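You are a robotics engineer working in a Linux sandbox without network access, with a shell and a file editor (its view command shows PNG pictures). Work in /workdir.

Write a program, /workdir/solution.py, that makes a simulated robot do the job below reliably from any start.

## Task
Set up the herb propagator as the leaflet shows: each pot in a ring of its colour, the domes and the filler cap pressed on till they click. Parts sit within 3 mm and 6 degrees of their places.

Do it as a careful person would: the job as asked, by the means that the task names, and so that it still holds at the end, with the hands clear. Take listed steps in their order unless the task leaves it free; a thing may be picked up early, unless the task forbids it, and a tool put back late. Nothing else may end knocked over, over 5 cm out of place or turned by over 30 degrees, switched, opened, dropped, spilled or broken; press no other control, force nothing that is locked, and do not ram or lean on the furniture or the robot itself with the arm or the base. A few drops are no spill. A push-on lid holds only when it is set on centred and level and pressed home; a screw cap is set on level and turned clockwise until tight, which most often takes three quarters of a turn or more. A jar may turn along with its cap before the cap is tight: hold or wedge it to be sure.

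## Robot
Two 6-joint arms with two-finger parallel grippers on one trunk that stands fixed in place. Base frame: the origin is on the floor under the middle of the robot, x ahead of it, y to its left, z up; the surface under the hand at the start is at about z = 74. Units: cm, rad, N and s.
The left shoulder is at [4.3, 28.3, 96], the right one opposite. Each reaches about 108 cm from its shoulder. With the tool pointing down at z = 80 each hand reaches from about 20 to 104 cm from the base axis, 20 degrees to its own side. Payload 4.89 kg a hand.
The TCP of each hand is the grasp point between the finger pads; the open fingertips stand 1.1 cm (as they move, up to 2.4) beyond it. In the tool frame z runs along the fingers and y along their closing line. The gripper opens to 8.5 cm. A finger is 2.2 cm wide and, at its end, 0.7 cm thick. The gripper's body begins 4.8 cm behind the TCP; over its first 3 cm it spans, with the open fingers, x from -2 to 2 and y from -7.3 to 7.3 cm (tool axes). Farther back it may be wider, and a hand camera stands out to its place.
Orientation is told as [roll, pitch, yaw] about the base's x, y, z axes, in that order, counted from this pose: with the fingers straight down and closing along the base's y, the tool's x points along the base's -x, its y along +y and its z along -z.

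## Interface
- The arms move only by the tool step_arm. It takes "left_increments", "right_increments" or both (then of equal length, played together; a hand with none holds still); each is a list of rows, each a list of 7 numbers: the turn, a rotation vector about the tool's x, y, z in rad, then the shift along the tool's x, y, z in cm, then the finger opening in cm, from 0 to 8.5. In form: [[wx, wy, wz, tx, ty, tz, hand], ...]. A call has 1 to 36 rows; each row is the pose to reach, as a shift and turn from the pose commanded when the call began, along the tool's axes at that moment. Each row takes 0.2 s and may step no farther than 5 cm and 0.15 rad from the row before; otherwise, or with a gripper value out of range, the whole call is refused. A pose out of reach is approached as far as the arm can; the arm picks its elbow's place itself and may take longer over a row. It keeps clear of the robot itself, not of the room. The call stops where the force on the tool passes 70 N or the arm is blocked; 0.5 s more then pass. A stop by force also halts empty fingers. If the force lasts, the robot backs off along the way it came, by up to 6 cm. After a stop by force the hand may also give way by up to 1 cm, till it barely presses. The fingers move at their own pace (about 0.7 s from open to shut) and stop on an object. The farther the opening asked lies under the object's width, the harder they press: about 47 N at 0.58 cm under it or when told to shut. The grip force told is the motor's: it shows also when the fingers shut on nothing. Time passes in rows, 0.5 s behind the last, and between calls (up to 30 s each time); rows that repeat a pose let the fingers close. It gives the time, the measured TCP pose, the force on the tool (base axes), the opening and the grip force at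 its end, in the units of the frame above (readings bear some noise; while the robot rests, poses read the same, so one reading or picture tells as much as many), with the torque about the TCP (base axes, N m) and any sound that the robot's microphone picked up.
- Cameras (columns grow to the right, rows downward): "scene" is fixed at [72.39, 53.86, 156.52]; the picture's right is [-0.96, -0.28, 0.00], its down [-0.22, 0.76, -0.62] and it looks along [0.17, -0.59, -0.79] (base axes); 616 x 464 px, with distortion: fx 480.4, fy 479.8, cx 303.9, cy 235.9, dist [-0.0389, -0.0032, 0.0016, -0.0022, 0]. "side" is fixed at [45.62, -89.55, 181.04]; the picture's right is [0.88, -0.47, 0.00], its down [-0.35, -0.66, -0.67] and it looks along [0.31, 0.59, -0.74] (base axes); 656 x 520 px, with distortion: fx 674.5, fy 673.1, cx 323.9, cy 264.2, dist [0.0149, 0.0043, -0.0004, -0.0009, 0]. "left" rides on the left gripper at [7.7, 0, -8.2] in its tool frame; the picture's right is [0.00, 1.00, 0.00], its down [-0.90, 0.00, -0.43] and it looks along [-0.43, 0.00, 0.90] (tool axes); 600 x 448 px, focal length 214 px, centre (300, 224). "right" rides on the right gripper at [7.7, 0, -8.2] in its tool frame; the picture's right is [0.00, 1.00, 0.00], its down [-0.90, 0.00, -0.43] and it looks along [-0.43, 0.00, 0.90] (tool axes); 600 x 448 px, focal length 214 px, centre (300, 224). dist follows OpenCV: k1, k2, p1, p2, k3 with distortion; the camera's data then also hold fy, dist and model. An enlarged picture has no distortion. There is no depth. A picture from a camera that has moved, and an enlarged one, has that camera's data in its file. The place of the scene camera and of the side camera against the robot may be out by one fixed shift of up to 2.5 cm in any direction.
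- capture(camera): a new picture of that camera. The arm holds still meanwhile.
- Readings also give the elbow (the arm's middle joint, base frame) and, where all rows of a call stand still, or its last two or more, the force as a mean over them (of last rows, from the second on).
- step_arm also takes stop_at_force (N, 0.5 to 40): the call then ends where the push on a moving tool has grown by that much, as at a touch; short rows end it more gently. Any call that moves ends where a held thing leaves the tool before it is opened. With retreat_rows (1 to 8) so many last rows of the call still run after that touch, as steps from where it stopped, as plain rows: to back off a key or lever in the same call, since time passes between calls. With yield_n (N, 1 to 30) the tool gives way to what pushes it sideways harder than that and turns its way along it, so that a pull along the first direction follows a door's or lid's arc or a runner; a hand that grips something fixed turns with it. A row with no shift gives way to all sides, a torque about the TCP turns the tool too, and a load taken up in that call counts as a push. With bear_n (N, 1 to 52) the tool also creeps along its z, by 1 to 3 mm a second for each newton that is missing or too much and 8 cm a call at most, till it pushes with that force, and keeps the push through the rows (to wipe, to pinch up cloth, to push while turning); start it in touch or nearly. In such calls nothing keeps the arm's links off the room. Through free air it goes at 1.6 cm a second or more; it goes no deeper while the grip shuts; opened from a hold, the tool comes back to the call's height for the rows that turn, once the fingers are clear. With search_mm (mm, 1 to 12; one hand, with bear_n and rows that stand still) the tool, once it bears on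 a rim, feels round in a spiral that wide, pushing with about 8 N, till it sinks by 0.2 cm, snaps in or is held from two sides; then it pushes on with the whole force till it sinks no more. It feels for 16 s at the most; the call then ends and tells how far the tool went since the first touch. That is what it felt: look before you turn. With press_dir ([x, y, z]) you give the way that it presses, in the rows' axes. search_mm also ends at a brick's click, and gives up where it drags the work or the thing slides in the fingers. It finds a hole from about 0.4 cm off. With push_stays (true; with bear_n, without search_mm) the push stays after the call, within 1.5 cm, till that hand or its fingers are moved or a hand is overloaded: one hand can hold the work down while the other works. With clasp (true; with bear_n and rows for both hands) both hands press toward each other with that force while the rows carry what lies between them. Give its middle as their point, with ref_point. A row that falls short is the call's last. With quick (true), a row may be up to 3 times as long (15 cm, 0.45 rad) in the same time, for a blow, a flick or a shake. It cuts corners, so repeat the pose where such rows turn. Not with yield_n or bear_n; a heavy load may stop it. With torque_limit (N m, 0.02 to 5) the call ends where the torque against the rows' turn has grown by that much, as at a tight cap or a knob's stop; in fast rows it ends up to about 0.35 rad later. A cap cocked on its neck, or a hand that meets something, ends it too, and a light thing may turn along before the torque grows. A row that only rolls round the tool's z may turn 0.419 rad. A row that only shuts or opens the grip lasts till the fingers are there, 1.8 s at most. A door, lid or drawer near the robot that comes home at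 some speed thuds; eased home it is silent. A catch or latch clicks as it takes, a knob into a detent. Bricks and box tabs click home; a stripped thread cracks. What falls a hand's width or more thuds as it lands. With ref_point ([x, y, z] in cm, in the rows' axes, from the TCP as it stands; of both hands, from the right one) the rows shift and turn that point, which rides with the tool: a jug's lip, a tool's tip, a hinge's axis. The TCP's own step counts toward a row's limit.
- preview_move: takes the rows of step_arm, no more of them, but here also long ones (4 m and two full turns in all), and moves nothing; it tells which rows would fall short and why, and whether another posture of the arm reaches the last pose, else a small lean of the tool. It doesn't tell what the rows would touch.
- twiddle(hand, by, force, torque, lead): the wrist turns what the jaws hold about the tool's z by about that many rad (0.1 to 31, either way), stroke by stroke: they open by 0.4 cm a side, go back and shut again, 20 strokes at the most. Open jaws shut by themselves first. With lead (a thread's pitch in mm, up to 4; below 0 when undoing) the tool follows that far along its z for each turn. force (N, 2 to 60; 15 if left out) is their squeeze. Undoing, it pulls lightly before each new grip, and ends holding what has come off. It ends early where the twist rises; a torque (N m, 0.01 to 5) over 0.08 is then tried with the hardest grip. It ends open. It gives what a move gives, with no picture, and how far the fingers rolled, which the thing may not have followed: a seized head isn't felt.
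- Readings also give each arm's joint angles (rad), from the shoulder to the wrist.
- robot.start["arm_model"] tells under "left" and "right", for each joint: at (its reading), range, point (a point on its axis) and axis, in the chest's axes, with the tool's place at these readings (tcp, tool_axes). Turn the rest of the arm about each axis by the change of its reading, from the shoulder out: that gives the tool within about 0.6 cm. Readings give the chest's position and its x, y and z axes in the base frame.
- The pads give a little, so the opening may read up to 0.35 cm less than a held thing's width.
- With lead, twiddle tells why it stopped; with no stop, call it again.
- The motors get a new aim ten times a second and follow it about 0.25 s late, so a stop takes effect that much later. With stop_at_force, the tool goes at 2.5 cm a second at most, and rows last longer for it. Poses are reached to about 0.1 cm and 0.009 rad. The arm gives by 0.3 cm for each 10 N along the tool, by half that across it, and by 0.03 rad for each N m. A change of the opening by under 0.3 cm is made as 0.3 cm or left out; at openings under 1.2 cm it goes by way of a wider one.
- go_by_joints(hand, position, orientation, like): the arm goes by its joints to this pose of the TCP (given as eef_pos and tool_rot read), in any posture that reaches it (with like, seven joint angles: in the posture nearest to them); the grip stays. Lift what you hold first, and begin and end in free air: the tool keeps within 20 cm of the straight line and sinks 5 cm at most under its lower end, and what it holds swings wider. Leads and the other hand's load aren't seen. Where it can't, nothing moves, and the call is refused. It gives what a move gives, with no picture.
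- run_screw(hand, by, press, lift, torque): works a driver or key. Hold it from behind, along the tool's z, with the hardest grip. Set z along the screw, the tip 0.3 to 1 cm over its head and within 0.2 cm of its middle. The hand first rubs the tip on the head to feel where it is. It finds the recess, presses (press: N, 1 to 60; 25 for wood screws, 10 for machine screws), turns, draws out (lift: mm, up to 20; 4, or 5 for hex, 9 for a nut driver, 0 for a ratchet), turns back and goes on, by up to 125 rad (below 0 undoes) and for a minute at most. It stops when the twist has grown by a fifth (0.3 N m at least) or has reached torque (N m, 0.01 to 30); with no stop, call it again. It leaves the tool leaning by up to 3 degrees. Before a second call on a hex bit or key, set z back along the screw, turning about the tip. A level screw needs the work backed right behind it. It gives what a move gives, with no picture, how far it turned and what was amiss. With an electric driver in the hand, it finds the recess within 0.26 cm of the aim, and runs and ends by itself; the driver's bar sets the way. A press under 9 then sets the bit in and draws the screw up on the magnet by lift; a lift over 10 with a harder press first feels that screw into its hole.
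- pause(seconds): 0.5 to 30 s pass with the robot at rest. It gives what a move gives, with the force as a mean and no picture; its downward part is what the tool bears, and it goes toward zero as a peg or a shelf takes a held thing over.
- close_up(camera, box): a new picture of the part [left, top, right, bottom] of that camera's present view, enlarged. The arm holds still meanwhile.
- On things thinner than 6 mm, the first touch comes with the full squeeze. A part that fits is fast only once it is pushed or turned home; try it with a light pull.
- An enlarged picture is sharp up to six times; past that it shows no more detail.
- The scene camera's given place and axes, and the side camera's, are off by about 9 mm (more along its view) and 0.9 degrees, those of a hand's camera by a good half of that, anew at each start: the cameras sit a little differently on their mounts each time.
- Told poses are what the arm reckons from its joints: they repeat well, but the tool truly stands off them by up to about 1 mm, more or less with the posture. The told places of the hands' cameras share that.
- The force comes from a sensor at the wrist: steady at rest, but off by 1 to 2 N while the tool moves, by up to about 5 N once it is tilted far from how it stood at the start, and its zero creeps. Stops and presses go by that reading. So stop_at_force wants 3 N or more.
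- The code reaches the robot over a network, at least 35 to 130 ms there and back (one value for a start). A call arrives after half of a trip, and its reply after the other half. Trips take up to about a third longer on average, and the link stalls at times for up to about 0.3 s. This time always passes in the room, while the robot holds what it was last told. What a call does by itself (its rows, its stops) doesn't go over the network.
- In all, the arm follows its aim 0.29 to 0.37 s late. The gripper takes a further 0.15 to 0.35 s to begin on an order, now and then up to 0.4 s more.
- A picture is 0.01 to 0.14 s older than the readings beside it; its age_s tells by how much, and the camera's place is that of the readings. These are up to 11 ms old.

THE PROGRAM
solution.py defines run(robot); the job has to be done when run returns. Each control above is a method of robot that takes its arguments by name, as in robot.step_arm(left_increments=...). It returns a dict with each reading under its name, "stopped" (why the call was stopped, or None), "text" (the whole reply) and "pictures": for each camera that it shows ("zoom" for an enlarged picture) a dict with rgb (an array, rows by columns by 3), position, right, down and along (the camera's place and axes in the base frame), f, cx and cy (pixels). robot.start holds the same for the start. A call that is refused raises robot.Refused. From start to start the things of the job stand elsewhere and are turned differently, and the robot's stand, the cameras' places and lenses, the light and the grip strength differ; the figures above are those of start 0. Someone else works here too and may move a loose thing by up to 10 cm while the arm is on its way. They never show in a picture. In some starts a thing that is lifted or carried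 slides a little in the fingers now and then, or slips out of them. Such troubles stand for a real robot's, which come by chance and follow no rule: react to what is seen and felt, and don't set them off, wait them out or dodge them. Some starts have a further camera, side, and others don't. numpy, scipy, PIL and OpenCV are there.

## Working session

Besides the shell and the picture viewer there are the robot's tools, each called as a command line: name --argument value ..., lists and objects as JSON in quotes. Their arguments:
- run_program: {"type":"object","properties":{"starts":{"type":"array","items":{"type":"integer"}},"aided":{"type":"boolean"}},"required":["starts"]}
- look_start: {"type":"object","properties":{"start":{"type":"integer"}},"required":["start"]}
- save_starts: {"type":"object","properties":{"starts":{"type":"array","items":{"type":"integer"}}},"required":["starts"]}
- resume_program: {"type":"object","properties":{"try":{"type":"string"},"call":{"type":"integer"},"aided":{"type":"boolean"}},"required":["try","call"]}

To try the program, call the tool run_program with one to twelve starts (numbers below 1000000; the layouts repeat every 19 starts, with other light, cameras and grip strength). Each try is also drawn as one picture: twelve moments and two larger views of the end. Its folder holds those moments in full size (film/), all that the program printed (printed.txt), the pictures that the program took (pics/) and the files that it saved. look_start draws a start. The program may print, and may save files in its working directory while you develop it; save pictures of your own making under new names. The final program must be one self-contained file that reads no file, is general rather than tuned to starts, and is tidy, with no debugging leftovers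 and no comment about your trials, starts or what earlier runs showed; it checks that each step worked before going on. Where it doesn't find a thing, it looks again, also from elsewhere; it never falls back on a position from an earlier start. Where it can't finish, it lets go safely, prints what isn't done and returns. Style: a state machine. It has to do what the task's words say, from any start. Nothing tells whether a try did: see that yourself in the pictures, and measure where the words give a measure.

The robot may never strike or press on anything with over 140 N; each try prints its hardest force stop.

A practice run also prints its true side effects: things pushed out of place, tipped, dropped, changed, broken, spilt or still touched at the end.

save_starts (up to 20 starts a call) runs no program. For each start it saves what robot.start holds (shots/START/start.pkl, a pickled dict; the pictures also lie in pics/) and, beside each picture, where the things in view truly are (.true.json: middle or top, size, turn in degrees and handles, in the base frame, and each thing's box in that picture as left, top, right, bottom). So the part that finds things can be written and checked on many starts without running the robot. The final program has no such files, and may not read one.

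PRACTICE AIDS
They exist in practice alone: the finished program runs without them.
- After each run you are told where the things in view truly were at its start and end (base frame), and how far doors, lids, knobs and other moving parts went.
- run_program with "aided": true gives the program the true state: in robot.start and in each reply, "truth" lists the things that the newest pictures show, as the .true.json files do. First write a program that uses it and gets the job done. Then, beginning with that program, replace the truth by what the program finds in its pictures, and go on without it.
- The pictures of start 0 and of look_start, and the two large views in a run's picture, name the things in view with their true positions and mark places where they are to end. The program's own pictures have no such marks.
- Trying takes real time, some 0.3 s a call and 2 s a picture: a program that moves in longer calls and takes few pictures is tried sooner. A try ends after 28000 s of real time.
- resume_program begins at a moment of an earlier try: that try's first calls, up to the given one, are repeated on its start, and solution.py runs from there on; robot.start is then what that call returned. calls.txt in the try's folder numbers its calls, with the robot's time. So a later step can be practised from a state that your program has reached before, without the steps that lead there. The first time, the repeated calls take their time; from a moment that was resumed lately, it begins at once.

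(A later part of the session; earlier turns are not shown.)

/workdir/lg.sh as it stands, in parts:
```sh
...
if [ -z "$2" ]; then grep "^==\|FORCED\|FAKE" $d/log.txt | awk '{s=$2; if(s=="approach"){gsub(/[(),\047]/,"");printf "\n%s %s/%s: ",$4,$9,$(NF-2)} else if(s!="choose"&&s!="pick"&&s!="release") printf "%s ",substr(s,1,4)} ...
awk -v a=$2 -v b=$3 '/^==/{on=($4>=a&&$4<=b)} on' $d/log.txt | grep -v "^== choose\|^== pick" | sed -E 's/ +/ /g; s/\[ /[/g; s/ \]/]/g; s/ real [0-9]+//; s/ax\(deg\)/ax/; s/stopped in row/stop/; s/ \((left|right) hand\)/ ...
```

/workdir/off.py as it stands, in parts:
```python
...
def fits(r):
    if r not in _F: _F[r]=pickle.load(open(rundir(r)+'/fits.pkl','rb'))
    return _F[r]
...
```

View /workdir/runs/033_start42/film.png

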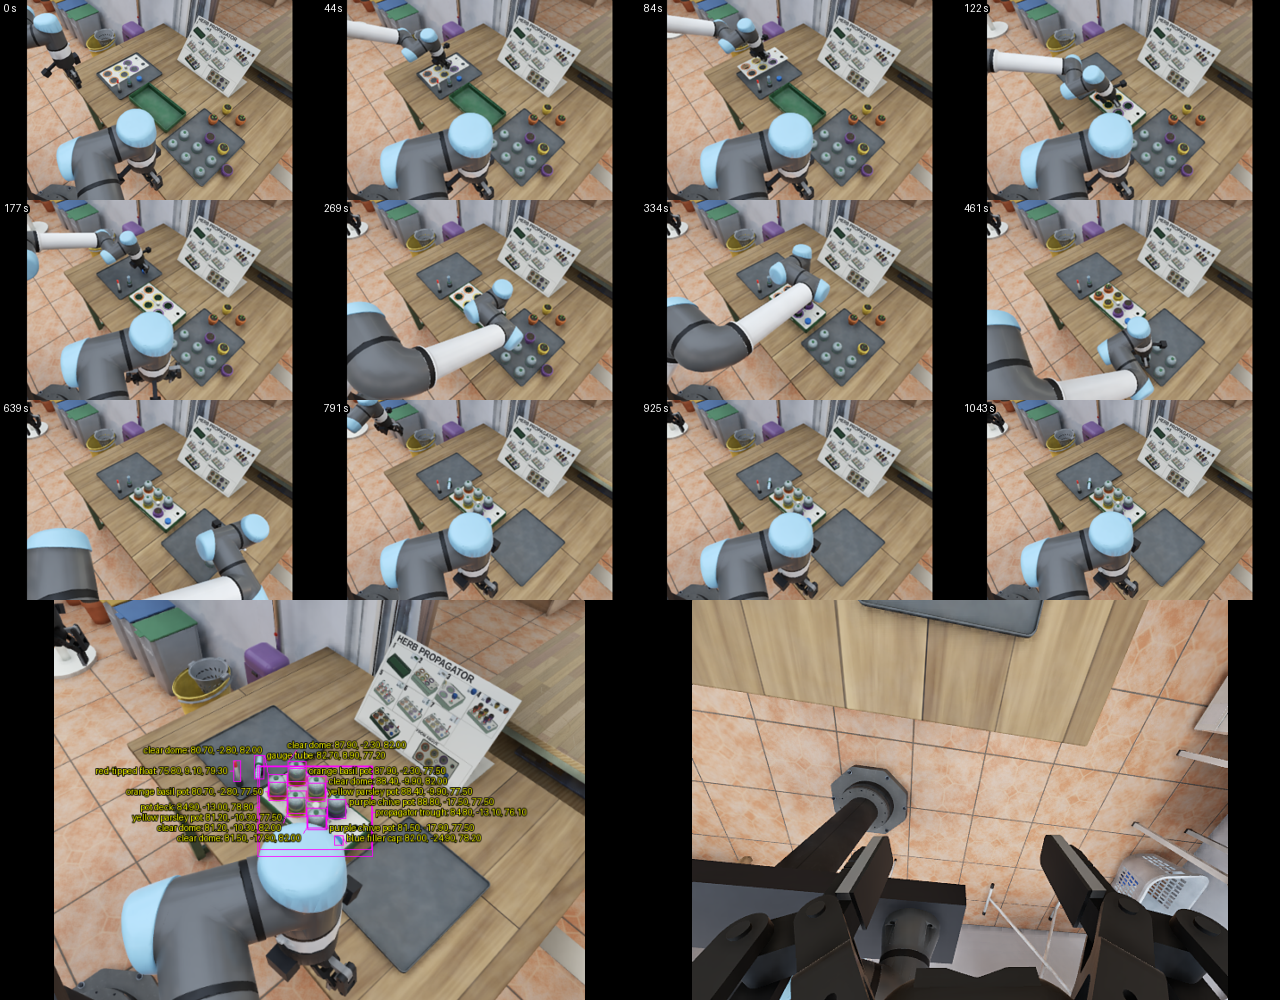

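```bash
cd /workdir && sed -n 695,790p runs/033_start42/log.txt | sed -E 's/ +/ /g; s/\[ /[/g; s/ \]/]/g; s/ real [0-9]+//; s/ax\(deg\)/ax/' | cut -c1-200
```

```text
== approach call 399 t 671 ('gauge tube', 'in LEVEL', 0)
 grip right cost 0.65 pick [0. 0.2 -2.36] put [-0. 0.2 -2.73] [82.93 9.18 74.37] lean 0 
 #400 674s r 7rows [82.58 8.87 89.07] [0. 0.2 -2.36] F [0.1, 0.2, -1.2] gap 3.0 0.2 
 #401 676s r 4rows [82.64 8.82 86.58] [0. 0.2 -2.36] F [0.3, -0.3, -0.5] gap 3.0 0.2 
 fit234 gauge tube p147 s0.76 [82.96 9.3 74.37] d [0.03 0.12 0.01] ax [-0. -0.] [33 25 0]/[34 25 11] ERR [-0.04 -0. -0.03] tilt 0 
== grasp call 403 t 676 ('gauge tube', 'in LEVEL', 0)
 #404 680s r 13rows [82.63 8.94 82.42] [0. 0.21 -2.36] F [0.2, 0.3, -0.5] gap 3.0 0.1 
 fit235 gauge tube p148 s0.70 [82.96 9.33 74.39] d [-0. 0.03 0.02] ax [-0. -0.] [34 23 0]/[34 28 14] ERR [-0.04 0.02 -0.01] tilt 0 
 #406 681s r 1rows [82.63 8.94 82.42] [0. 0.21 -2.36] F [0.6, 0.6, -0.2] gap 1.63 40.6 
== carry call 406 t 681 ('gauge tube', 'in LEVEL', 1)
 #407 683s r 6rows [82.65 8.93 94.54] [0. 0.2 -2.36] F [-0.4, -0.1, -0.5] gap 1.63 40.2 
 #408 686s r 9rows [88.89 -24.62 94.61] [-0. 0.21 -2.72] F [-0.3, 0.2, -0.7] gap 1.63 40.8 
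 #409 689s r 8rows [88.77 -24.63 87.82] [0. 0.2 -2.73] F [-0.5, 0.5, -0.5] gap 1.63 40.5 
== align call 409 t 689 ('gauge tube', 'in LEVEL', 1)
 fit236 deck p149 s0.93 [84.75 -12.97 77.81] d [-0.11 -0.06 -0.05] ax [-0. -0.] yaw -86.24 ERR [-0.15 0.03 0.06] tilt 0 yaw -87.0 
 fit237 gauge tube p150 s0.47 [89.12 -24.46 79.8] d [-0.03 -0.02 0.05] ax [0.5 0.2] [11 12 1]/[19 12 14] ERR [-0.05 -0.04 0.] tilt 0 
 fit238 gauge tube p150 s0.72 [86.88 -25.53 80.47] d [-0.01 -0.1 0.27] ax [19.5 8.6] [10 13 0]/[11 15 0] ERR [-1.03 -0.56 0.4] tilt 0 
 fit239 gauge tube p150 s0.52 [86.95 -25.45 79.5] d [0.07 -0.02 -0.01] ax [20.2 8.9] [11 4 0]/[18 5 0] ERR [-0.91 -0.46 -0.6] tilt 0 
 fit240 gauge tube p150 s0.68 [87.61 -25.13 79.84] d [-0.38 -0.19 -0.02] ax [11.7 5.2] [9 14 0]/[13 15 0] ERR [-0.81 -0.39 -0.06] tilt 0 
 fit241 gauge tube p150 s0.58 [88.31 -24.84 79.27] d [0.32 0.11 0.12] ax [10.4 4.6] [10 12 0]/[18 14 0] ERR [-0.19 -0.13 -0.6] tilt 0 
 fit242 gauge tube p150 s0.47 [89.12 -24.46 79.8] d [-0.03 -0.02 0.05] ax [0.5 0.2] [11 12 1]/[19 12 14] ERR [-0.05 -0.04 0.] tilt 0 
 fit243 gauge tube p150 s0.46 [89.02 -24.53 79.48] d [-0.13 -0.09 0.43] ax [-0.1 0.] [13 10 0]/[19 11 14] ERR [-0.19 -0.13 -0.32] tilt 0 
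 fit244 gauge tube p150 s0.46 [89.76 -24.17 80.04] d [-0.54 -0.24 0.13] ax [-9.9 -4.3] [19 2 0]/[19 2 19] ERR [-0.1 -0.06 0.17] tilt 0 
 fit245 gauge tube p150 s0.40 [89.42 -24.36 78.68] d [-0.87 -0.42 -0.53] ax [-7.6 -3.5] [12 11 0]/[21 12 18] ERR [-0.28 -0.19 -1.16] tilt 0 
 fit246 gauge tube p150 s0.19 [91.58 -23.41 80.23] d [0.18 0.04 -0.07] ax [-20.5 -9.] [0 9 0]/[31 9 2] ERR [1.02 0.4 0.13] tilt 0 
 fit247 gauge tube p150 s0.17 [91.18 -23.55 79.65] d [-0.21 -0.1 0.04] ax [-20.1 -8.8] [1 8 0]/[34 9 4] ERR [0.65 0.26 -0.44] tilt 0 
== put_down call 411 t 689 ('gauge tube', 'in LEVEL', 1)
 #412 691s r 4rows [88.74 -24.66 94.16] [0. 0.2 -2.73] F [-0.5, 0.3, -0.8] gap 1.63 40.8 
 #413 694s r 9rows [82.22 8.81 94.09] [0. 0.59 -2.36] F [0.6, 0.4, -0.5] gap 1.63 41.1 
 #414 698s r 10rows [82.32 8.74 85.92] [-0.01 0.59 -2.36] F [-0.1, 1.7, -1.3] gap 1.63 40.5 
 #415 701s r 11rows [82.36 8.82 81.91] [-0.01 0.58 -2.36] F [0.1, 0.9, 3.2] gap 1.63 41.2 
 #416 703s r 1rows [82.35 8.82 81.91] [-0.01 0.58 -2.36] F [0.5, 1.3, -1.1] gap 2.95 0.0 
 #417 704s r 3rows [82.31 8.83 86.32] [-0. 0.58 -2.36] F [-0.1, 1.5, -1.6] gap 2.95 0.1 
== inspect call 417 t 704 ('gauge tube', 'in LEVEL', 1)
 #418 705s r 3rows [82.32 8.84 89.22] [-0. 0.58 -2.36] F [0.0, 1.2, -1.3] gap 2.95 0.0 
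 #419 707s r 7rows [84.21 -13.39 92.68] [0. 0. -2.51] F [-0.3, -0.6, -0.5] gap 8.47 0.1 
 #421 710s r 7rows [76.16 -19.12 91.] [0. 0.74 -2.52] F [0.6, 1.8, -0.5] gap 8.47 0.0 
 fit248 deck p151 s0.94 [84.85 -12.92 77.81] d [0.1 0.05 -0.06] ax [0. -0.] yaw -86.24 ERR [-0.05 0.08 0.06] tilt 0 yaw -87.0 
 fit249 filler cap p152 s0.91 [82.02 -24.95 76.98] d [-0.03 0. -0.09] ax [0. -0.] [59 0 0 0]/[59 0 0 0] ERR [0.02 -0.05 -0.02] tilt 0 
 fit250 dome p152 s0.90 [87.73 -2.24 79.57] d [-0. 0.02 -0.11] ax [-0. -0.] [96 14 0]/[96 44 0] ERR [-0.17 0.06 -0.03] tilt 0 
 fit251 dome p152 s0.83 [80.59 -2.78 79.58] d [0. -0. -0.15] ax [0. -0.1] [90 6 0]/[96 54 0] ERR [-0.11 0.01 -0.02] tilt 0 
 fit252 dome p152 s0.88 [88.32 -9.88 79.6] d [0.02 0. -0.14] ax [0. -0.] [93 0 0]/[96 28 0] ERR [-0.08 0.02 0.] tilt 0 
 fit253 dome p152 s0.91 [81.08 -10.3 79.59] d [-0.02 0.03 -0.15] ax [0. -0.1] [96 20 0]/[96 44 0] ERR [-0.12 0. -0.01] tilt 0 
 fit254 dome p152 s0.94 [88.81 -17.43 79.6] d [0. 0.01 -0.15] ax [-0. 0.] [96 47 0]/[96 47 0] ERR [7.31 0.47 -0.] tilt 0 
 fit255 dome p152 s0.92 [81.52 -17.9 79.61] d [-0.02 0.02 -0.13] ax [0.1 -0.] [95 18 0]/[96 28 0] ERR [0.02 -0.01 0.01] tilt 0 
== choose call 422 t 710 ('gauge tube', 'in LEVEL', 1)
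== examine call 422 t 710 ('gauge tube', 'in LEVEL', 1)
 clues [('gauge tube', [83.0, 9.4, 78.2]), ('gauge tube', [89.1, -24.5, 74.6])]
 #423 713s r 10rows [54.06 -48.1 104.84] [-0.01 0.01 -3.] F [0.0, 0.5, 0.1] gap 8.47 0.2 
 #424 716s l 13rows [77.39 6.59 90.95] [0.39 0.2 -1.73] F [0.9, -0.1, 0.3] gap 8.52 0.0 
 #426 720s l 13rows [81.77 9.1 91.02] [0. 0. -2.94] F [0.2, 0.5, -0.1] gap 8.52 0.1 
 #428 722s l 7rows [73.51 7.34 91.04] [0. 0.75 -2.93] F [1.9, -0.5, 0.1] gap 8.52 0.2 
 fit256 gauge tube p155 s0.69 [85.09 11.9 77.17] d [0.01 -0. 0.02] ax [-36.4 -44.2] [84 81 69]/[104 115 113] ERR [-0.03 0.07 0.02] tilt 90 
 fit257 gauge tube p155 s0.70 [85.1 11.9 77.17] d [-0.01 0. -0.02] ax [-36.5 -44.1] [85 81 70]/[104 115 112] ERR [-0.03 0.07 0.01] tilt 90 
 fit258 gauge tube p155 s0.69 [85.09 11.9 77.16] d [-0.01 0.01 -0.01] ax [-36.4 -44.2] [84 81 68]/[104 115 113] ERR [-0.02 0.07 0.01] tilt 90 
 fit259 gauge tube p155 s0.68 [85.1 11.89 77.15] d [0.02 -0.01 -0.] ax [-36.7 -44.] [83 76 69]/[104 115 112] ERR [-0.03 0.07 0.] tilt 90 
 fit260 gauge tube p155 s0.69 [85.1 11.9 77.15] d [0.03 -0.01 0.05] ax [-36.5 -44.2] [83 81 67]/[104 115 112] ERR [-0.02 0.07 0.] tilt 90 
 fit261 gauge tube p155 s0.69 [85.1 11.9 77.17] d [-0. -0. -0.06] ax [-36.6 -44.1] [84 79 71]/[104 115 112] ERR [-0.03 0.08 0.01] tilt 90 
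 fit262 gauge tube p155 s0.70 [85.09 11.9 77.16] d [-0.02 0.02 0.01] ax [-36.5 -44.2] [84 81 71]/[104 115 113] ERR [-0.03 0.07 0.01] tilt 90 
 fit263 gauge tube p155 s0.69 [85.09 11.9 77.17] d [0.05 -0.04 0.12] ax [-36.4 -44.2] [84 80 69]/[104 115 113] ERR [-0.03 0.07 0.01] tilt 90 
== choose call 429 t 722 ('gauge tube', 'in LEVEL', 1)
== examine call 429 t 722 ('gauge tube', 'in LEVEL', 1)
 clues [('gauge tube', [89.1, -24.5, 74.6])]
 #430 733s l 12rows [53.85 47.87 104.96] [0.01 0. -2.2] F [-0.1, -0.1, 0.5] gap 8.52 0.1 
 #431 737s r 15rows [84.55 -28.82 90.81] [0.39 0.2 -1.46] F [-0.5, 0.8, -0.6] gap 8.47 0.1 
 #433 740s r 13rows [87.97 -25.05 91.] [0. 0. -2.67] F [0.3, -1.0, -0.1] gap 8.47 0.0 
 #435 742s r 7rows [80.47 -29.04 91.08] [0. 0.75 -2.66] F [-0.2, 1.9, -0.9] gap 8.47 0.0 
 fit264 deck p159 s0.94 [84.75 -12.93 77.77] d [-0.1 -0.02 -0.09] ax [-0. 0.1] yaw -86.29 ERR [-0.15 0.07 0.02] tilt 0 yaw -87.0 
 fit265 gauge tube p158 s0.26 [87.18 -22.5 73.71] d [0.24 -0. 0.] ax [0.3 -56.7] [0 20 0]/[0 71 0] ERR [4.5 -35.16 -2.94] tilt 90 
 fit266 gauge tube p158 s0.25 [89.13 -22.63 73.21] d [0.06 -0.02 -0.07] ax [-1.1 -54.1] [0 20 0]/[0 73 0] ERR [6.35 -35.11 -2.74] tilt 90 
 fit267 gauge tube p158 s0.24 [88.65 -22.63 73.22] d [0.14 -0.01 -0.03] ax [-0.1 -54.1] [0 19 0]/[0 73 0] ERR [5.94 -35.11 -2.72] tilt 90 
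 fit268 gauge tube p158 s0.23 [91.05 -22.47 73.79] d [0.19 0.03 -0.02] ax [-0.9 -57.] [0 19 0]/[0 77 0] ERR [8.29 -35.15 -3.03] tilt 90 
 fit269 gauge tube p158 s0.26 [87.6 -22.52 73.84] d [-0.28 -0.09 -1.55] ax [1.1 -57.2] [0 20 0]/[0 72 0] ERR [4.98 -35.21 -3.13] tilt 90 
 fit270 gauge tube p158 s0.20 [91.11 -22.4 74.84] d [0.72 0.14 -1.4] ax [2.8 -57.1] [0 17 0]/[0 77 0] ERR [8.6 -35.08 -2.62] tilt 90 
 fit271 gauge tube p158 s0.16 [88.93 -22.77 76.73] d [1.03 0.38 -0.22] ax [15.8 -52.3] [0 13 0]/[0 73 0] ERR [7.28 -35.14 -1.61] tilt 90 
 fit272 gauge tube p158 s0.15 [89.66 -22.58 75.64] d [1.39 0.47 0.11] ax [16.5 -54.3] [0 12 0]/[0 74 0] ERR [8.05 -35.08 -2.11] tilt 90 
== choose call 437 t 742 ('gauge tube', 'in LEVEL', 1)
== search call 437 t 742 None
 #438 749s r 4rows [75.41 -33.04 95.34] [-0. 0.4 -2.71] F [0.7, 0.4, -0.4] gap 8.47 0.1 
 #440 752s r 8rows [54.01 -47.95 104.9] [0. 0. -3.] F [0.1, -0.3, -0.2] gap 8.47 0.0 
 #441 755s l 9rows [75.52 26.83 95.16] [-0.01 0.39 -2.69] F [0.4, -0.4, 0.0] gap 8.52 0.0 
 #443 757s l 9rows [53.9 47.97 104.89] [0.01 0. -2.2] F [0.6, 0.1, -0.3] gap 8.52 0.1 
 #444 760s r 10rows [91.17 -37.55 95.34] [-0. 0.4 -2.8] F [0.0, 0.5, 0.6] gap 8.47 0.1 
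 #446 763s r 10rows [53.98 -48.08 104.88] [0. 0.01 -3.] F [0.3, -0.2, 0.0] gap 8.47 0.1 
 #447 767s l 11rows [91.91 31.47 95.43] [0. 0.4 -2.6] F [0.8, 0.6, -0.4] gap 8.52 0.0 
 #449 770s l 11rows [54.02 48.04 105.05] [0. 0. -2.21] F [0.4, 0.4, -0.3] gap 8.52 0.2 
 #450 774s r 11rows [74.67 -9.9 95.38] [-0. 0.4 -2.41] F [-0.8, 0.4, -1.1] gap 8.47 0.1 
 #452 778s r 11rows [54.25 -48.05 105.01] [-0. -0. -3.] F [0.2, 0.0, -0.9] gap 8.47 0.0 
 #453 781s l 12rows [72.9 4.03 95.16] [-0.01 0.39 -2.99] F [1.5, -0.5, 0.0] gap 8.52 0.1 
 #455 785s l 12rows [54.12 48.05 104.84] [0. 0. -2.2] F [0.2, 0.1, -0.5] gap 8.52 0.0 
 #456 787s r 6rows [70.84 -53.02 95.41] [0. 0.4 -3.] F [-1.0, 0.4, 0.0] gap 8.47 0.1 
 #458 789s r 6rows [54.01 -47.99 104.97] [0. 0.01 -2.99] F [-0.2, -0.6, 0.0] gap 8.47 0.0 
 #459 791s l 6rows [72.74 47.06 95.37] [0. 0.4 -2.39] F [0.3, -0.6, 0.2] gap 8.52 0.0 
 #461 794s l 6rows [54.02 47.9 104.95] [0. 0. -2.2] F [0.2, 0.6, 0.1] gap 8.52 0.1 
 #462 797s r 13rows [95.79 -15.8 95.29] [-0.01 0.4 -2.57] F [-0.6, -0.1, -0.6] gap 8.47 0.0 
 fit273 float p168 s0.57 [76. 8.52 74.37] d [-0.5 0.52 0.] ax [0. 0.] [8 43]/[18 65] ERR [0.2 -0.58 0.02] tilt 0 
```

```bash
cd /workdir && sed -n 375,670p src/a_vision.py; cat sf.py off.py
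```

```text
def to_hsv(rgb):
    return cv2.cvtColor(np.ascontiguousarray(rgb, np.float32), cv2.COLOR_RGB2HSV)


def likeness(hsv, colour):
    """How well white-balanced pixels match a named colour, from 0 to 1."""
    hue, saturation, value = np.moveaxis(hsv, -1, 0)
    if colour == "pale":
        return ramp(saturation, 0.3, 0.15) * ramp(value, 0.35, 0.5)
    if colour == "grey":
        return ramp(saturation, 0.3, 0.15) * ramp(value, 0.25, 0.4)
    if colour == "soil":
        return ramp(value, 0.5, 0.38) * ramp(saturation, 0.68, 0.55)
    middle, spread, least = HUES[colour]
    off = np.abs((hue - middle + 180) % 360 - 180)
    return ramp(off, spread + 4, spread - 3) * ramp(saturation, least - 0.07, least + 0.07) * ramp(value, 0.07, 0.14)


def edge_likeness(inner, outer, outline):
    """How well pairs of pixels match the two sides of an outline."""
    a, b = to_hsv(inner), to_hsv(outer)
    if outline.inside == "darker":
        return ramp(a[..., 2] / (b[..., 2] + 1e-3), 0.9, 0.75) * likeness(b, outline.outside)
    if outline.inside == "lighter":
        return ramp(b[..., 2] / (a[..., 2] + 1e-3), 0.9, 0.75) * likeness(a, "pale")
    if outline.inside in ("grey", "glass"):
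        return likeness(a, outline.inside)
    beside = likeness(b, outline.outside) if outline.outside else 1 - likeness(b, outline.inside)
    return likeness(a, outline.inside) * beside


@dataclass
class Camera:
    """What has been learnt about a hand camera."""
    mount: Pose = field(default_factory=lambda: CAMERA_MOUNT)
    gain: np.ndarray = field(default_factory=lambda: np.ones(3, np.float32))
    calibrated: bool = False


class Picture:
    def __init__(self, shot, camera, gap):
        self.camera = camera
        self.pixels = shot["rgb"].astype(np.float32) / 255
        self.focal = shot["f"]
        self.centre = np.array([shot["cx"], shot["cy"]]) - 0.5
        self.size = np.array(self.pixels.shape[1::-1])
        told = Rotation.from_matrix(np.column_stack([shot["right"], shot["down"], shot["along"]])).as_matrix()
        self.tool = Pose(np.array(shot["position"], float), told) @ CAMERA_MOUNT.inverse()
        self.fingers = [solid.placed(self.tool) for solid in finger_solids(gap)]

    @property
    def eye(self):
        return self.tool @ self.camera.mount

    def project(self, points):
        p = self.eye.local(points)
        depth = np.maximum(p[:, 2], 0.1)
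        return self.centre + self.focal * p[:, :2] / depth[:, None], depth

    def sample(self, uv):
        u, v = np.moveaxis(uv.astype(np.float32), -1, 0)
        return cv2.remap(self.pixels, u, v, cv2.INTER_LINEAR, borderMode=cv2.BORDER_REPLICATE) * self.camera.gain

    def shows(self, points, screens=()):
        uv, depth = self.project(points)
        seen = (depth > 1) & (uv > 3).all(1) & (uv < self.size - 4).all(1)
        eye = self.eye.at
        for solid in [*self.fingers, *screens]:
            seen[seen] = ~solid.crossed(eye, points[seen], 0.08)
        return seen


# ---------------------------------------------------------------- fitting outlines

@dataclass
class Edges:
    """Outline points (in the part's frame) with the edges that a picture shows for them."""
    picture: Picture
    points: np.ndarray
    normals: np.ndarray
    found: np.ndarray
    weights: np.ndarray
    outline: np.ndarray


def trace(picture, outline, pose):
    """Evenly spaced points of an outline as the picture sees it, with their outward normals."""
    uv, depth = picture.project(pose.point(outline.points))
    hull = cv2.convexHull(uv.astype(np.float32), returnPoints=False)[:, 0]
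    first, second = hull, np.roll(hull, -1)
    sides = uv[second] - uv[first]
    lengths = np.linalg.norm(sides, axis=1) + 1e-9
    ends = np.cumsum(lengths)
    along = (np.arange(outline.count) + 0.5) * ends[-1] / outline.count
    k = np.searchsorted(ends, along)
    share = 1 - (ends[k] - along) / lengths[k]
    share = share * depth[first[k]] / (share * depth[first[k]] + (1 - share) * depth[second[k]])
    points = outline.points[first[k]] * (1 - share[:, None]) + outline.points[second[k]] * share[:, None]
    normals = sides[k, ::-1] * [1, -1] / lengths[k, None]
    world, eye = pose.point(points), picture.eye.at
    keep = np.full(len(points), outline.faces(unit(eye - world.mean(0)) @ pose.axis))
    for solid in outline.apart:
        keep &= ~solid.crossed(pose.local(eye), points, 0.03, beyond=True)
    if outline.side:
        rise = picture.project(world + 0.1 * pose.axis)[0] - picture.project(world)[0]
        keep &= outline.side * (rise * normals).sum(1) > 0
    return points[keep], normals[keep]


def find_edges(picture, uv, normals, outline, reach):
    """The best matching edge within reach (pixels) along each normal, and how well it matches."""
    step = max(0.5, reach / 20)
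    side = max(2, int(round(2.0 / step)))
    span = int(np.ceil(reach / step)) + side
    offsets = np.arange(-span, span + 1) * step
    line = uv[:, None] + offsets[None, :, None] * normals[:, None]
    across = (normals[:, ::-1] * [1, -1])[:, None]
    profile = sum(picture.sample(line + shift * across) for shift in (-1.2, 0, 1.2)) / 3
    inner, outer, middle = profile[:, :-2 * side], profile[:, 2 * side:], offsets[side:-side]
    contrast = np.linalg.norm(inner - outer, axis=2)
    match = edge_likeness(inner, outer, outline) * ramp(contrast, 0.03, 0.1)
    best = (match * np.sqrt(contrast) * np.exp(-0.5 * (middle / reach) ** 2)).argmax(1)
    rows, between, offset = np.arange(len(uv)), offsets[1:] - step / 2, middle[best]
    fall = np.maximum(-np.diff(np.einsum("nkc,nc->nk", profile ** GAMMA, (inner - outer)[rows, best])), 0) ** 2
    for _ in range(3):
        near = (fall + 1e-12) * np.exp(-0.5 * ((between - offset[:, None]) / (0.8 * side * step)) ** 2)
        offset = near @ between / near.sum(1)
    return uv + offset[:, None] * normals, match[rows, best]


def observe(picture, model, pose, reach, screens):
    traced = [trace(picture, outline, pose) for outline in model.outlines]
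    points, normals = np.vstack([t[0] for t in traced]), np.vstack([t[1] for t in traced])
    index = np.repeat(np.arange(len(traced)), [len(t[0]) for t in traced])
    seen = picture.shows(pose.point(points), screens)
    points, normals, index = points[seen], normals[seen], index[seen]
    uv, depth = picture.project(pose.point(points))
    weights = np.zeros(len(points))
    for k in np.unique(index):
        own = index == k
        pixels = np.clip(reach * picture.focal / depth[own].mean(), 2, 90)
        uv[own], weights[own] = find_edges(picture, uv[own], normals[own], model.outlines[k], pixels)
    return Edges(picture, points, normals, uv, weights, index)


def misfit(edges, pose):
    """Edge errors in pixels, their gradients by the points' places, and the points."""
    picture, world = edges.picture, pose.point(edges.points)
    uv, depth = picture.project(world)
    gradient = np.column_stack([picture.focal * edges.normals, -(edges.normals * (uv - picture.centre)).sum(1)])
    return ((uv - edges.found) * edges.normals).sum(1), gradient / depth[:, None] @ picture.eye.axes.T, world


@dataclass
class Fit:
    pose: Pose
    matched: np.ndarray
    seen: np.ndarray
    score: float


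def best_first(fits):
    return sorted(fits, key=lambda found: -found.score)


def fit(model, guess, pictures, slack, reach=0.6, screens=(), frame=None, camera=None):
    """Move a part from its guessed pose till its outlines lie on the pictures' edges.

    slack is the guess's uncertainty along and about the axes of frame. With a camera given,
    its place on the hand is fitted too.
    """
    frame = np.eye(3) if frame is None else frame
    pivot = np.array([0, 0, sum(model.band) / 2])
    sigma = np.r_[slack, [1.0, 1.0, 1.0, 0.02, 0.02, 0.02] if camera else []]
    change, pose, mount = np.zeros(len(sigma)), guess, camera.mount if camera else None
    reaches = [reach] + [r for r in (1.0, 0.6, 0.35, 0.2, 0.12) if r < reach]
    for reach in reaches:
        views = [observe(picture, model, pose, reach, screens) for picture in pictures]
        for _ in range(4):
            normal, pull = np.diag(sigma ** -2.0), change / sigma ** 2
            for edges in views:
                error, gradient, world = misfit(edges, pose)
                columns = [gradient @ frame, np.cross(world - pose.point(pivot), gradient) @ frame]
                if camera:
                    tool, eye = edges.picture.tool, edges.picture.eye
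                    columns += [-gradient @ tool.axes, -np.cross(world - eye.at, gradient) @ tool.axes]
                jacobian = np.hstack(columns)
                scale = np.maximum(0.6, 0.25 * reach * np.linalg.norm(gradient, axis=1))
                weight = edges.weights / (1 + (error / scale) ** 2) / (3 * scale ** 2)
                normal += jacobian.T @ (jacobian * weight[:, None])
                pull += jacobian.T @ (error * weight)
            change -= np.linalg.solve(normal, pull)
            axes = turn(frame @ change[3:6]) @ guess.axes
            pose = Pose(guess.point(pivot) + frame @ change[:3] - axes @ pivot, axes)
            if camera:
                camera.mount = Pose(mount.at + change[6:9], turn(change[9:]) @ mount.axes)
    matched, seen = np.zeros((2, len(model.outlines)))
    for picture in pictures:
        edges = observe(picture, model, pose, 0.15, screens)
        error, gradient, _ = misfit(edges, pose)
        close = np.abs(error) < np.maximum(1.2, 0.07 * np.linalg.norm(gradient, axis=1))
        np.add.at(matched, edges.outline, close & (edges.weights > 0.3))
        np.add.at(seen, edges.outline, 1)
    worth = np.array([outline.worth for outline in model.outlines])
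    return Fit(pose, matched, seen, matched @ worth / (seen @ worth + 6))


# ---------------------------------------------------------------- finding parts

CELL = 0.25
WORK_AREA = np.stack(np.meshgrid(np.arange(56, 118, CELL), np.arange(-72, 72, CELL), indexing="ij"), -1)


def top_view(picture, height):
    """The work area's colours, were everything at the given height."""
    points = np.dstack([WORK_AREA, np.full(WORK_AREA.shape[:2], height)])
    uv, depth = picture.project(points.reshape(-1, 3))
    inside = (depth > 1) & (uv > 0).all(1) & (uv < picture.size).all(1)
    view = picture.sample(np.clip(uv, 0, 2000).reshape(WORK_AREA.shape))
    return to_hsv(view), inside.reshape(view.shape[:2])


def sightings(model, picture, height, count):
    """The poses, likeliest first, at which an upright part with its origin at that height may be."""
    marks = model.marks
    hsv, inside = top_view(picture, height + marks.height)
    maps = {colour: cv2.GaussianBlur(likeness(hsv, colour) * inside, (0, 0), marks.blur / CELL)
            for colour in {point[0] for point in marks.points}}
    best, best_yaw = np.zeros((2, *inside.shape), np.float32)
    for yaw in marks.yaws:
        sums, axes = dict.fromkeys(maps, 0), turn(yaw * UP)[:2, :2]
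        for colour, weight, x, y in marks.points:
            sums[colour] += weight * np.roll(maps[colour], -np.round(axes @ [x, y] / CELL).astype(int), (0, 1))
        score = np.clip(list(sums.values()), 0, 1.5).prod(0) ** (1 / len(sums))
        best_yaw[score > best] = yaw
        best = np.maximum(best, score)
    peaks = np.argwhere((best > 0.25) & (best == ndimage.maximum_filter(best, 11)))
    peaks = sorted(map(tuple, peaks), key=lambda cell: -best[cell])[:count]
    return [place(*WORK_AREA[cell], height, best_yaw[cell]) for cell in peaks]


def white_gain(picture, deck=None):
    """Gains that make the deck's white neutral or, till the deck is found, the palest things in view."""
    if deck is None:
        darkest = picture.pixels.min(2)
        white = picture.pixels[darkest >= np.percentile(darkest, 97)]
    else:
        points = deck.point([[x, y, 0] for x in (-13.6, -6.6, 8.6, 9.6, 13.6)
                             for y in (-6.4, -5.8, -0.4, 0.4, 5.8, 6.4)])
        white = picture.sample(picture.project(points[picture.shows(points)])[0][None])[0] / picture.camera.gain
    return (0.92 / np.median(white, axis=0)).astype(np.float32)


def strays(model, picture, points, known):
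    """Which points of a grid the picture shows in the part's colour, with no known solid in line."""
    flat = points.reshape(-1, 3)
    uv, depth = picture.project(flat)
    hsv = to_hsv(picture.sample(np.clip(uv, 0, 2000).reshape(len(points), -1, 2)))
    hit = (likeness(hsv, model.colour).ravel() > 0.5) & (depth > 1) & (uv > 0).all(1) & (uv < picture.size).all(1)
    for solid in known:
        hit[hit] = ~solid.crossed(picture.eye.at, flat[hit], 0.4, beyond=True)
    return hit.reshape(points.shape[:-1]).astype(np.float32)


def stray_spots(model, picture, height, known):
    """Where a fallen part may lie, each with the share of the view there that has its colour."""
    points = np.dstack([WORK_AREA, np.full(WORK_AREA.shape[:2], height)])
    cover = cv2.GaussianBlur(strays(model, picture, points, known), (0, 0), 1.5 / CELL)
    peaks = np.argwhere((cover > 0.025) & (cover == ndimage.maximum_filter(cover, 25)))
    return [(cover[cell], points[cell]) for cell in map(tuple, peaks)]


def any_way_up(model, spot, pictures, known, table):
    """The poses, likeliest first, in which a round part may lie within 5 cm of a spot."""
    span, heights = np.arange(-9, 9, CELL), np.arange(-4, 15, CELL)
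    grid = np.stack(np.meshgrid(spot[0] + span, spot[1] + span, table + heights, indexing="ij"), -1)
    votes = ndimage.gaussian_filter(sum(strays(model, picture, grid, known) for picture in pictures), 1.0)
    cells = np.arange(votes.size).reshape(votes.shape)[16:-16:2, 16:-16:2, 16:-16:2].ravel()
    middles, strides = grid.reshape(-1, 3)[cells], np.array(votes.strides) // votes.itemsize
    edges, guesses = model.edges, []
    for lean in np.radians(np.arange(0, 181, 18)):
        coloured = np.vstack([outline.points[::3] for outline in model.outlines
                              if model.colour in outline.inside and outline.faces(np.cos(lean))])
        middle = (coloured.min(0) + coloured.max(0)) / 2
        for heading in np.linspace(0, 2 * np.pi, int(1 + 19 * np.sin(lean)), endpoint=False):
            axes = turn(heading * UP) @ turn([0, lean, 0])
            offsets = np.unique(np.round((coloured - middle) @ axes.T / CELL).astype(int) @ strides)
            score = votes.ravel()[cells[:, None] + offsets].mean(1)
            score *= middles[:, 2] + ((edges - middle) @ axes[2]).min() > table - 1.0
            guesses.append((score.max(), Pose(middles[score.argmax()] - axes @ middle, axes)))
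    return [pose for _, pose in sorted(guesses, key=lambda guess: -guess[0])]
# sf.py run k k k ... : refit and draw fits;  pN shows a plain picture
exec(open('/workdir/off.py').read())
ims=[]
for k in sys.argv[1:]:
    if '_' in k: r=k; continue
    if k[0]=='p': im=shot(r,int(k[1:]))['rgb']
    else:
        c=case(r,int(k)); f=fit(**c); print(k,c['model'].name,round(f.score,2),f.pose.at,np.degrees(f.pose.axis[:2]).round(1),f.matched,f.seen)
        im=draw(c['pictures'][-1],[(c['model'],f.pose)],c['screens'])
    cv2.putText(im,k,(5,20),0,.7,(255,0,255),2); ims.append(im)
mont(ims,min(3,len(ims)))
exec(open('/workdir/src/a_vision.py').read()+open('/workdir/src/b_arm.py').read()+open('/workdir/src/c_job.py').read())
import pickle,glob,time,json,sys,os
def tool_angles(axes): return Rotation.from_matrix(axes @ TOOL_DOWN).as_euler("xyz")
np.set_printoptions(precision=3,suppress=True,linewidth=190)
MODELS={m.name:m for m in [TROUGH,DECK,DOME,CAP,TUBE,FLOAT,*POTS.values()]}
def lp(f,cam,h):
    d=pickle.load(open(f,'rb')); return Picture(d,cam,d['read'][h+'_finger_gap'])
def rundir(r): return glob.glob(f'/workdir/runs/{int(str(r).split("_")[0]):03d}_start{str(r).split("_")[1]}')[0]
def picfiles(r): return [f for f in sorted(glob.glob(rundir(r)+'/pics/*.png'),key=lambda f:int(os.path.basename(f).split('_')[0])) if not os.path.basename(f).startswith('000')]
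def shot(r,i):
    f=picfiles(r)[i]; d=json.load(open(f[:-4]+'.json')); d['rgb']=cv2.imread(f)[...,::-1].copy(); return d
_F={}
def fits(r):
    if r not in _F: _F[r]=pickle.load(open(rundir(r)+'/fits.pkl','rb'))
    return _F[r]
def case(r,k):
    f=fits(r)[k]; c=Camera(Pose(*f['mount']),f['gain']); ps=[Picture(shot(r,int(i[1:])),c,g) for i,g in f['pics']]
    return dict(model=MODELS[f['model']],guess=Pose(*f['guess']),pictures=ps,slack=f['slack'],reach=f['reach'],screens=[Solid(Pose(a,b),h,o) for a,b,h,o in f['screens']],frame=f['frame'],camera=c if f['cal'] else None,**f.get('kw',{}))
def draw(pic,items,screens=(),reach=.15,crop=None):
    im=np.clip(pic.pixels*pic.camera.gain*255,0,255).astype(np.uint8).copy()
    for m,pose in items:
        e=observe(pic,m,pose,reach,screens); uv=pic.project(pose.point(e.points))[0]
        for p,q,w in zip(uv,e.found,e.weights):
            cv2.circle(im,tuple(np.round(p*8).astype(int).tolist()),9,(0,255,255) if w>.3 else (255,0,0),-1,cv2.LINE_AA,3)
            if w>.3 and np.linalg.norm(p-q)>1.2: cv2.circle(im,tuple(np.round(q*8).astype(int).tolist()),8,(255,0,255),-1,cv2.LINE_AA,3)
    return im
def mont(ims,cols,out='/workdir/v/a.png'):
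    ims=list(ims)+[np.zeros_like(ims[0])]*(-len(ims)%cols)
    cv2.imwrite(out,np.vstack([np.hstack(ims[i:i+cols]) for i in range(0,len(ims),cols)])[...,::-1])
```

```bash
cd /workdir; python sf.py 33_42 p150 237 238 && cat > h12.py <<'EOF'
# h12.py : scores of the first in-hand fit, per kind
exec(open('off.py').read())
R={}
for d in sorted(glob.glob('runs/0[23]*_start*')):
    if int(d[5:8])<22 or not os.path.exists(d+'/fits.pkl'): continue
    r='%d_%s'%(int(d[5:8]),d.split('start')[1])
    for k,f in enumerate(fits(r)):
        if f['frame'] is not None and f['reach']==0.6: R.setdefault(f['model'].split()[-1],[]).append((round(f['score'],2),r,k,round(float(np.linalg.norm(f['pose'][0]-f['guess'][0])),2)))
for m,L in R.items(): L.sort(); print(m,len(L),'median',L[len(L)//2][0],[(float(a),b,c,d) for a,b,c,d in L[:9]])
EOF
python h12.py
```

```text
237 gauge tube 0.47 [ 89.12  -24.459  79.803] [0.5 0.2] [11. 12.  1.] [19. 12. 14.]
238 gauge tube 0.72 [ 86.878 -25.528  80.474] [19.5  8.6] [10. 13.  0.] [11. 15.  0.]
deck 53 median 0.9 [(0.88, '27_45', 19, 0.07), (0.88, '30_68', 18, 0.04), (0.89, '22_21', 20, 0.14), (0.89, '22_31', 22, 0.07), (0.89, '22_35', 19, 0.01), (0.89, '27_40', 19, 0.04), (0.89, '28_52', 18, 0.04), (0.89, '30_69', 21, 0.03), (0.89, '30_71', 18, 0.05)]
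cap 52 median 0.76 [(0.67, '32_72', 41, 0.06), (0.68, '27_40', 33, 0.09), (0.68, '33_40', 70, 0.1), (0.7, '30_72', 40, 0.05), (0.71, '27_43', 44, 0.06), (0.72, '22_35', 36, 0.02), (0.72, '27_41', 45, 0.05), (0.72, '27_45', 39, 0.01), (0.72, '28_46', 35, 0.03)]
pot 351 median 0.86 [(0.0, '27_42', 1401, 0.11), (0.0, '27_42', 1457, 0.07), (0.04, '27_42', 1485, 0.32), (0.04, '27_42', 1513, 0.23), (0.04, '27_42', 1569, 0.31), (0.05, '27_41', 375, 0.31), (0.05, '27_42', 1541, 0.19), (0.07, '27_42', 1373, 0.38), (0.08, '27_41', 343, 0.33)]
dome 314 median 0.87 [(0.21, '28_50', 352, 0.81), (0.62, '28_47', 251, 0.08), (0.64, '28_47', 236, 0.07), (0.65, '30_777001', 151, 0.01), (0.65, '30_777001', 179, 0.04), (0.65, '33_66', 164, 0.17), (0.7, '30_66', 101, 0.02), (0.7, '30_66', 116, 0.02), (0.7, '30_777001', 137, 0.04)]
tube 51 median 0.83 [(0.47, '33_42', 237, 0.06), (0.58, '27_40', 306, 0.28), (0.67, '30_4811', 199, 0.05), (0.69, '22_21', 141, 0.03), (0.75, '33_61', 235, 0.09), (0.76, '28_47', 267, 0.18), (0.79, '27_41', 538, 0.11), (0.79, '32_61', 247, 0.03), (0.79, '32_72', 268, 0.1)]
float 48 median 0.85 [(0.77, '22_37', 146, 0.03), (0.8, '30_777001', 200, 0.06), (0.81, '27_41', 544, 0.11), (0.81, '30_65', 214, 0.18), (0.81, '30_71', 195, 0.13), (0.81, '31_72', 255, 0.14), (0.82, '22_35', 151, 0.14), (0.82, '30_90210', 209, 0.1), (0.83, '22_33', 161, 0.07)]
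```

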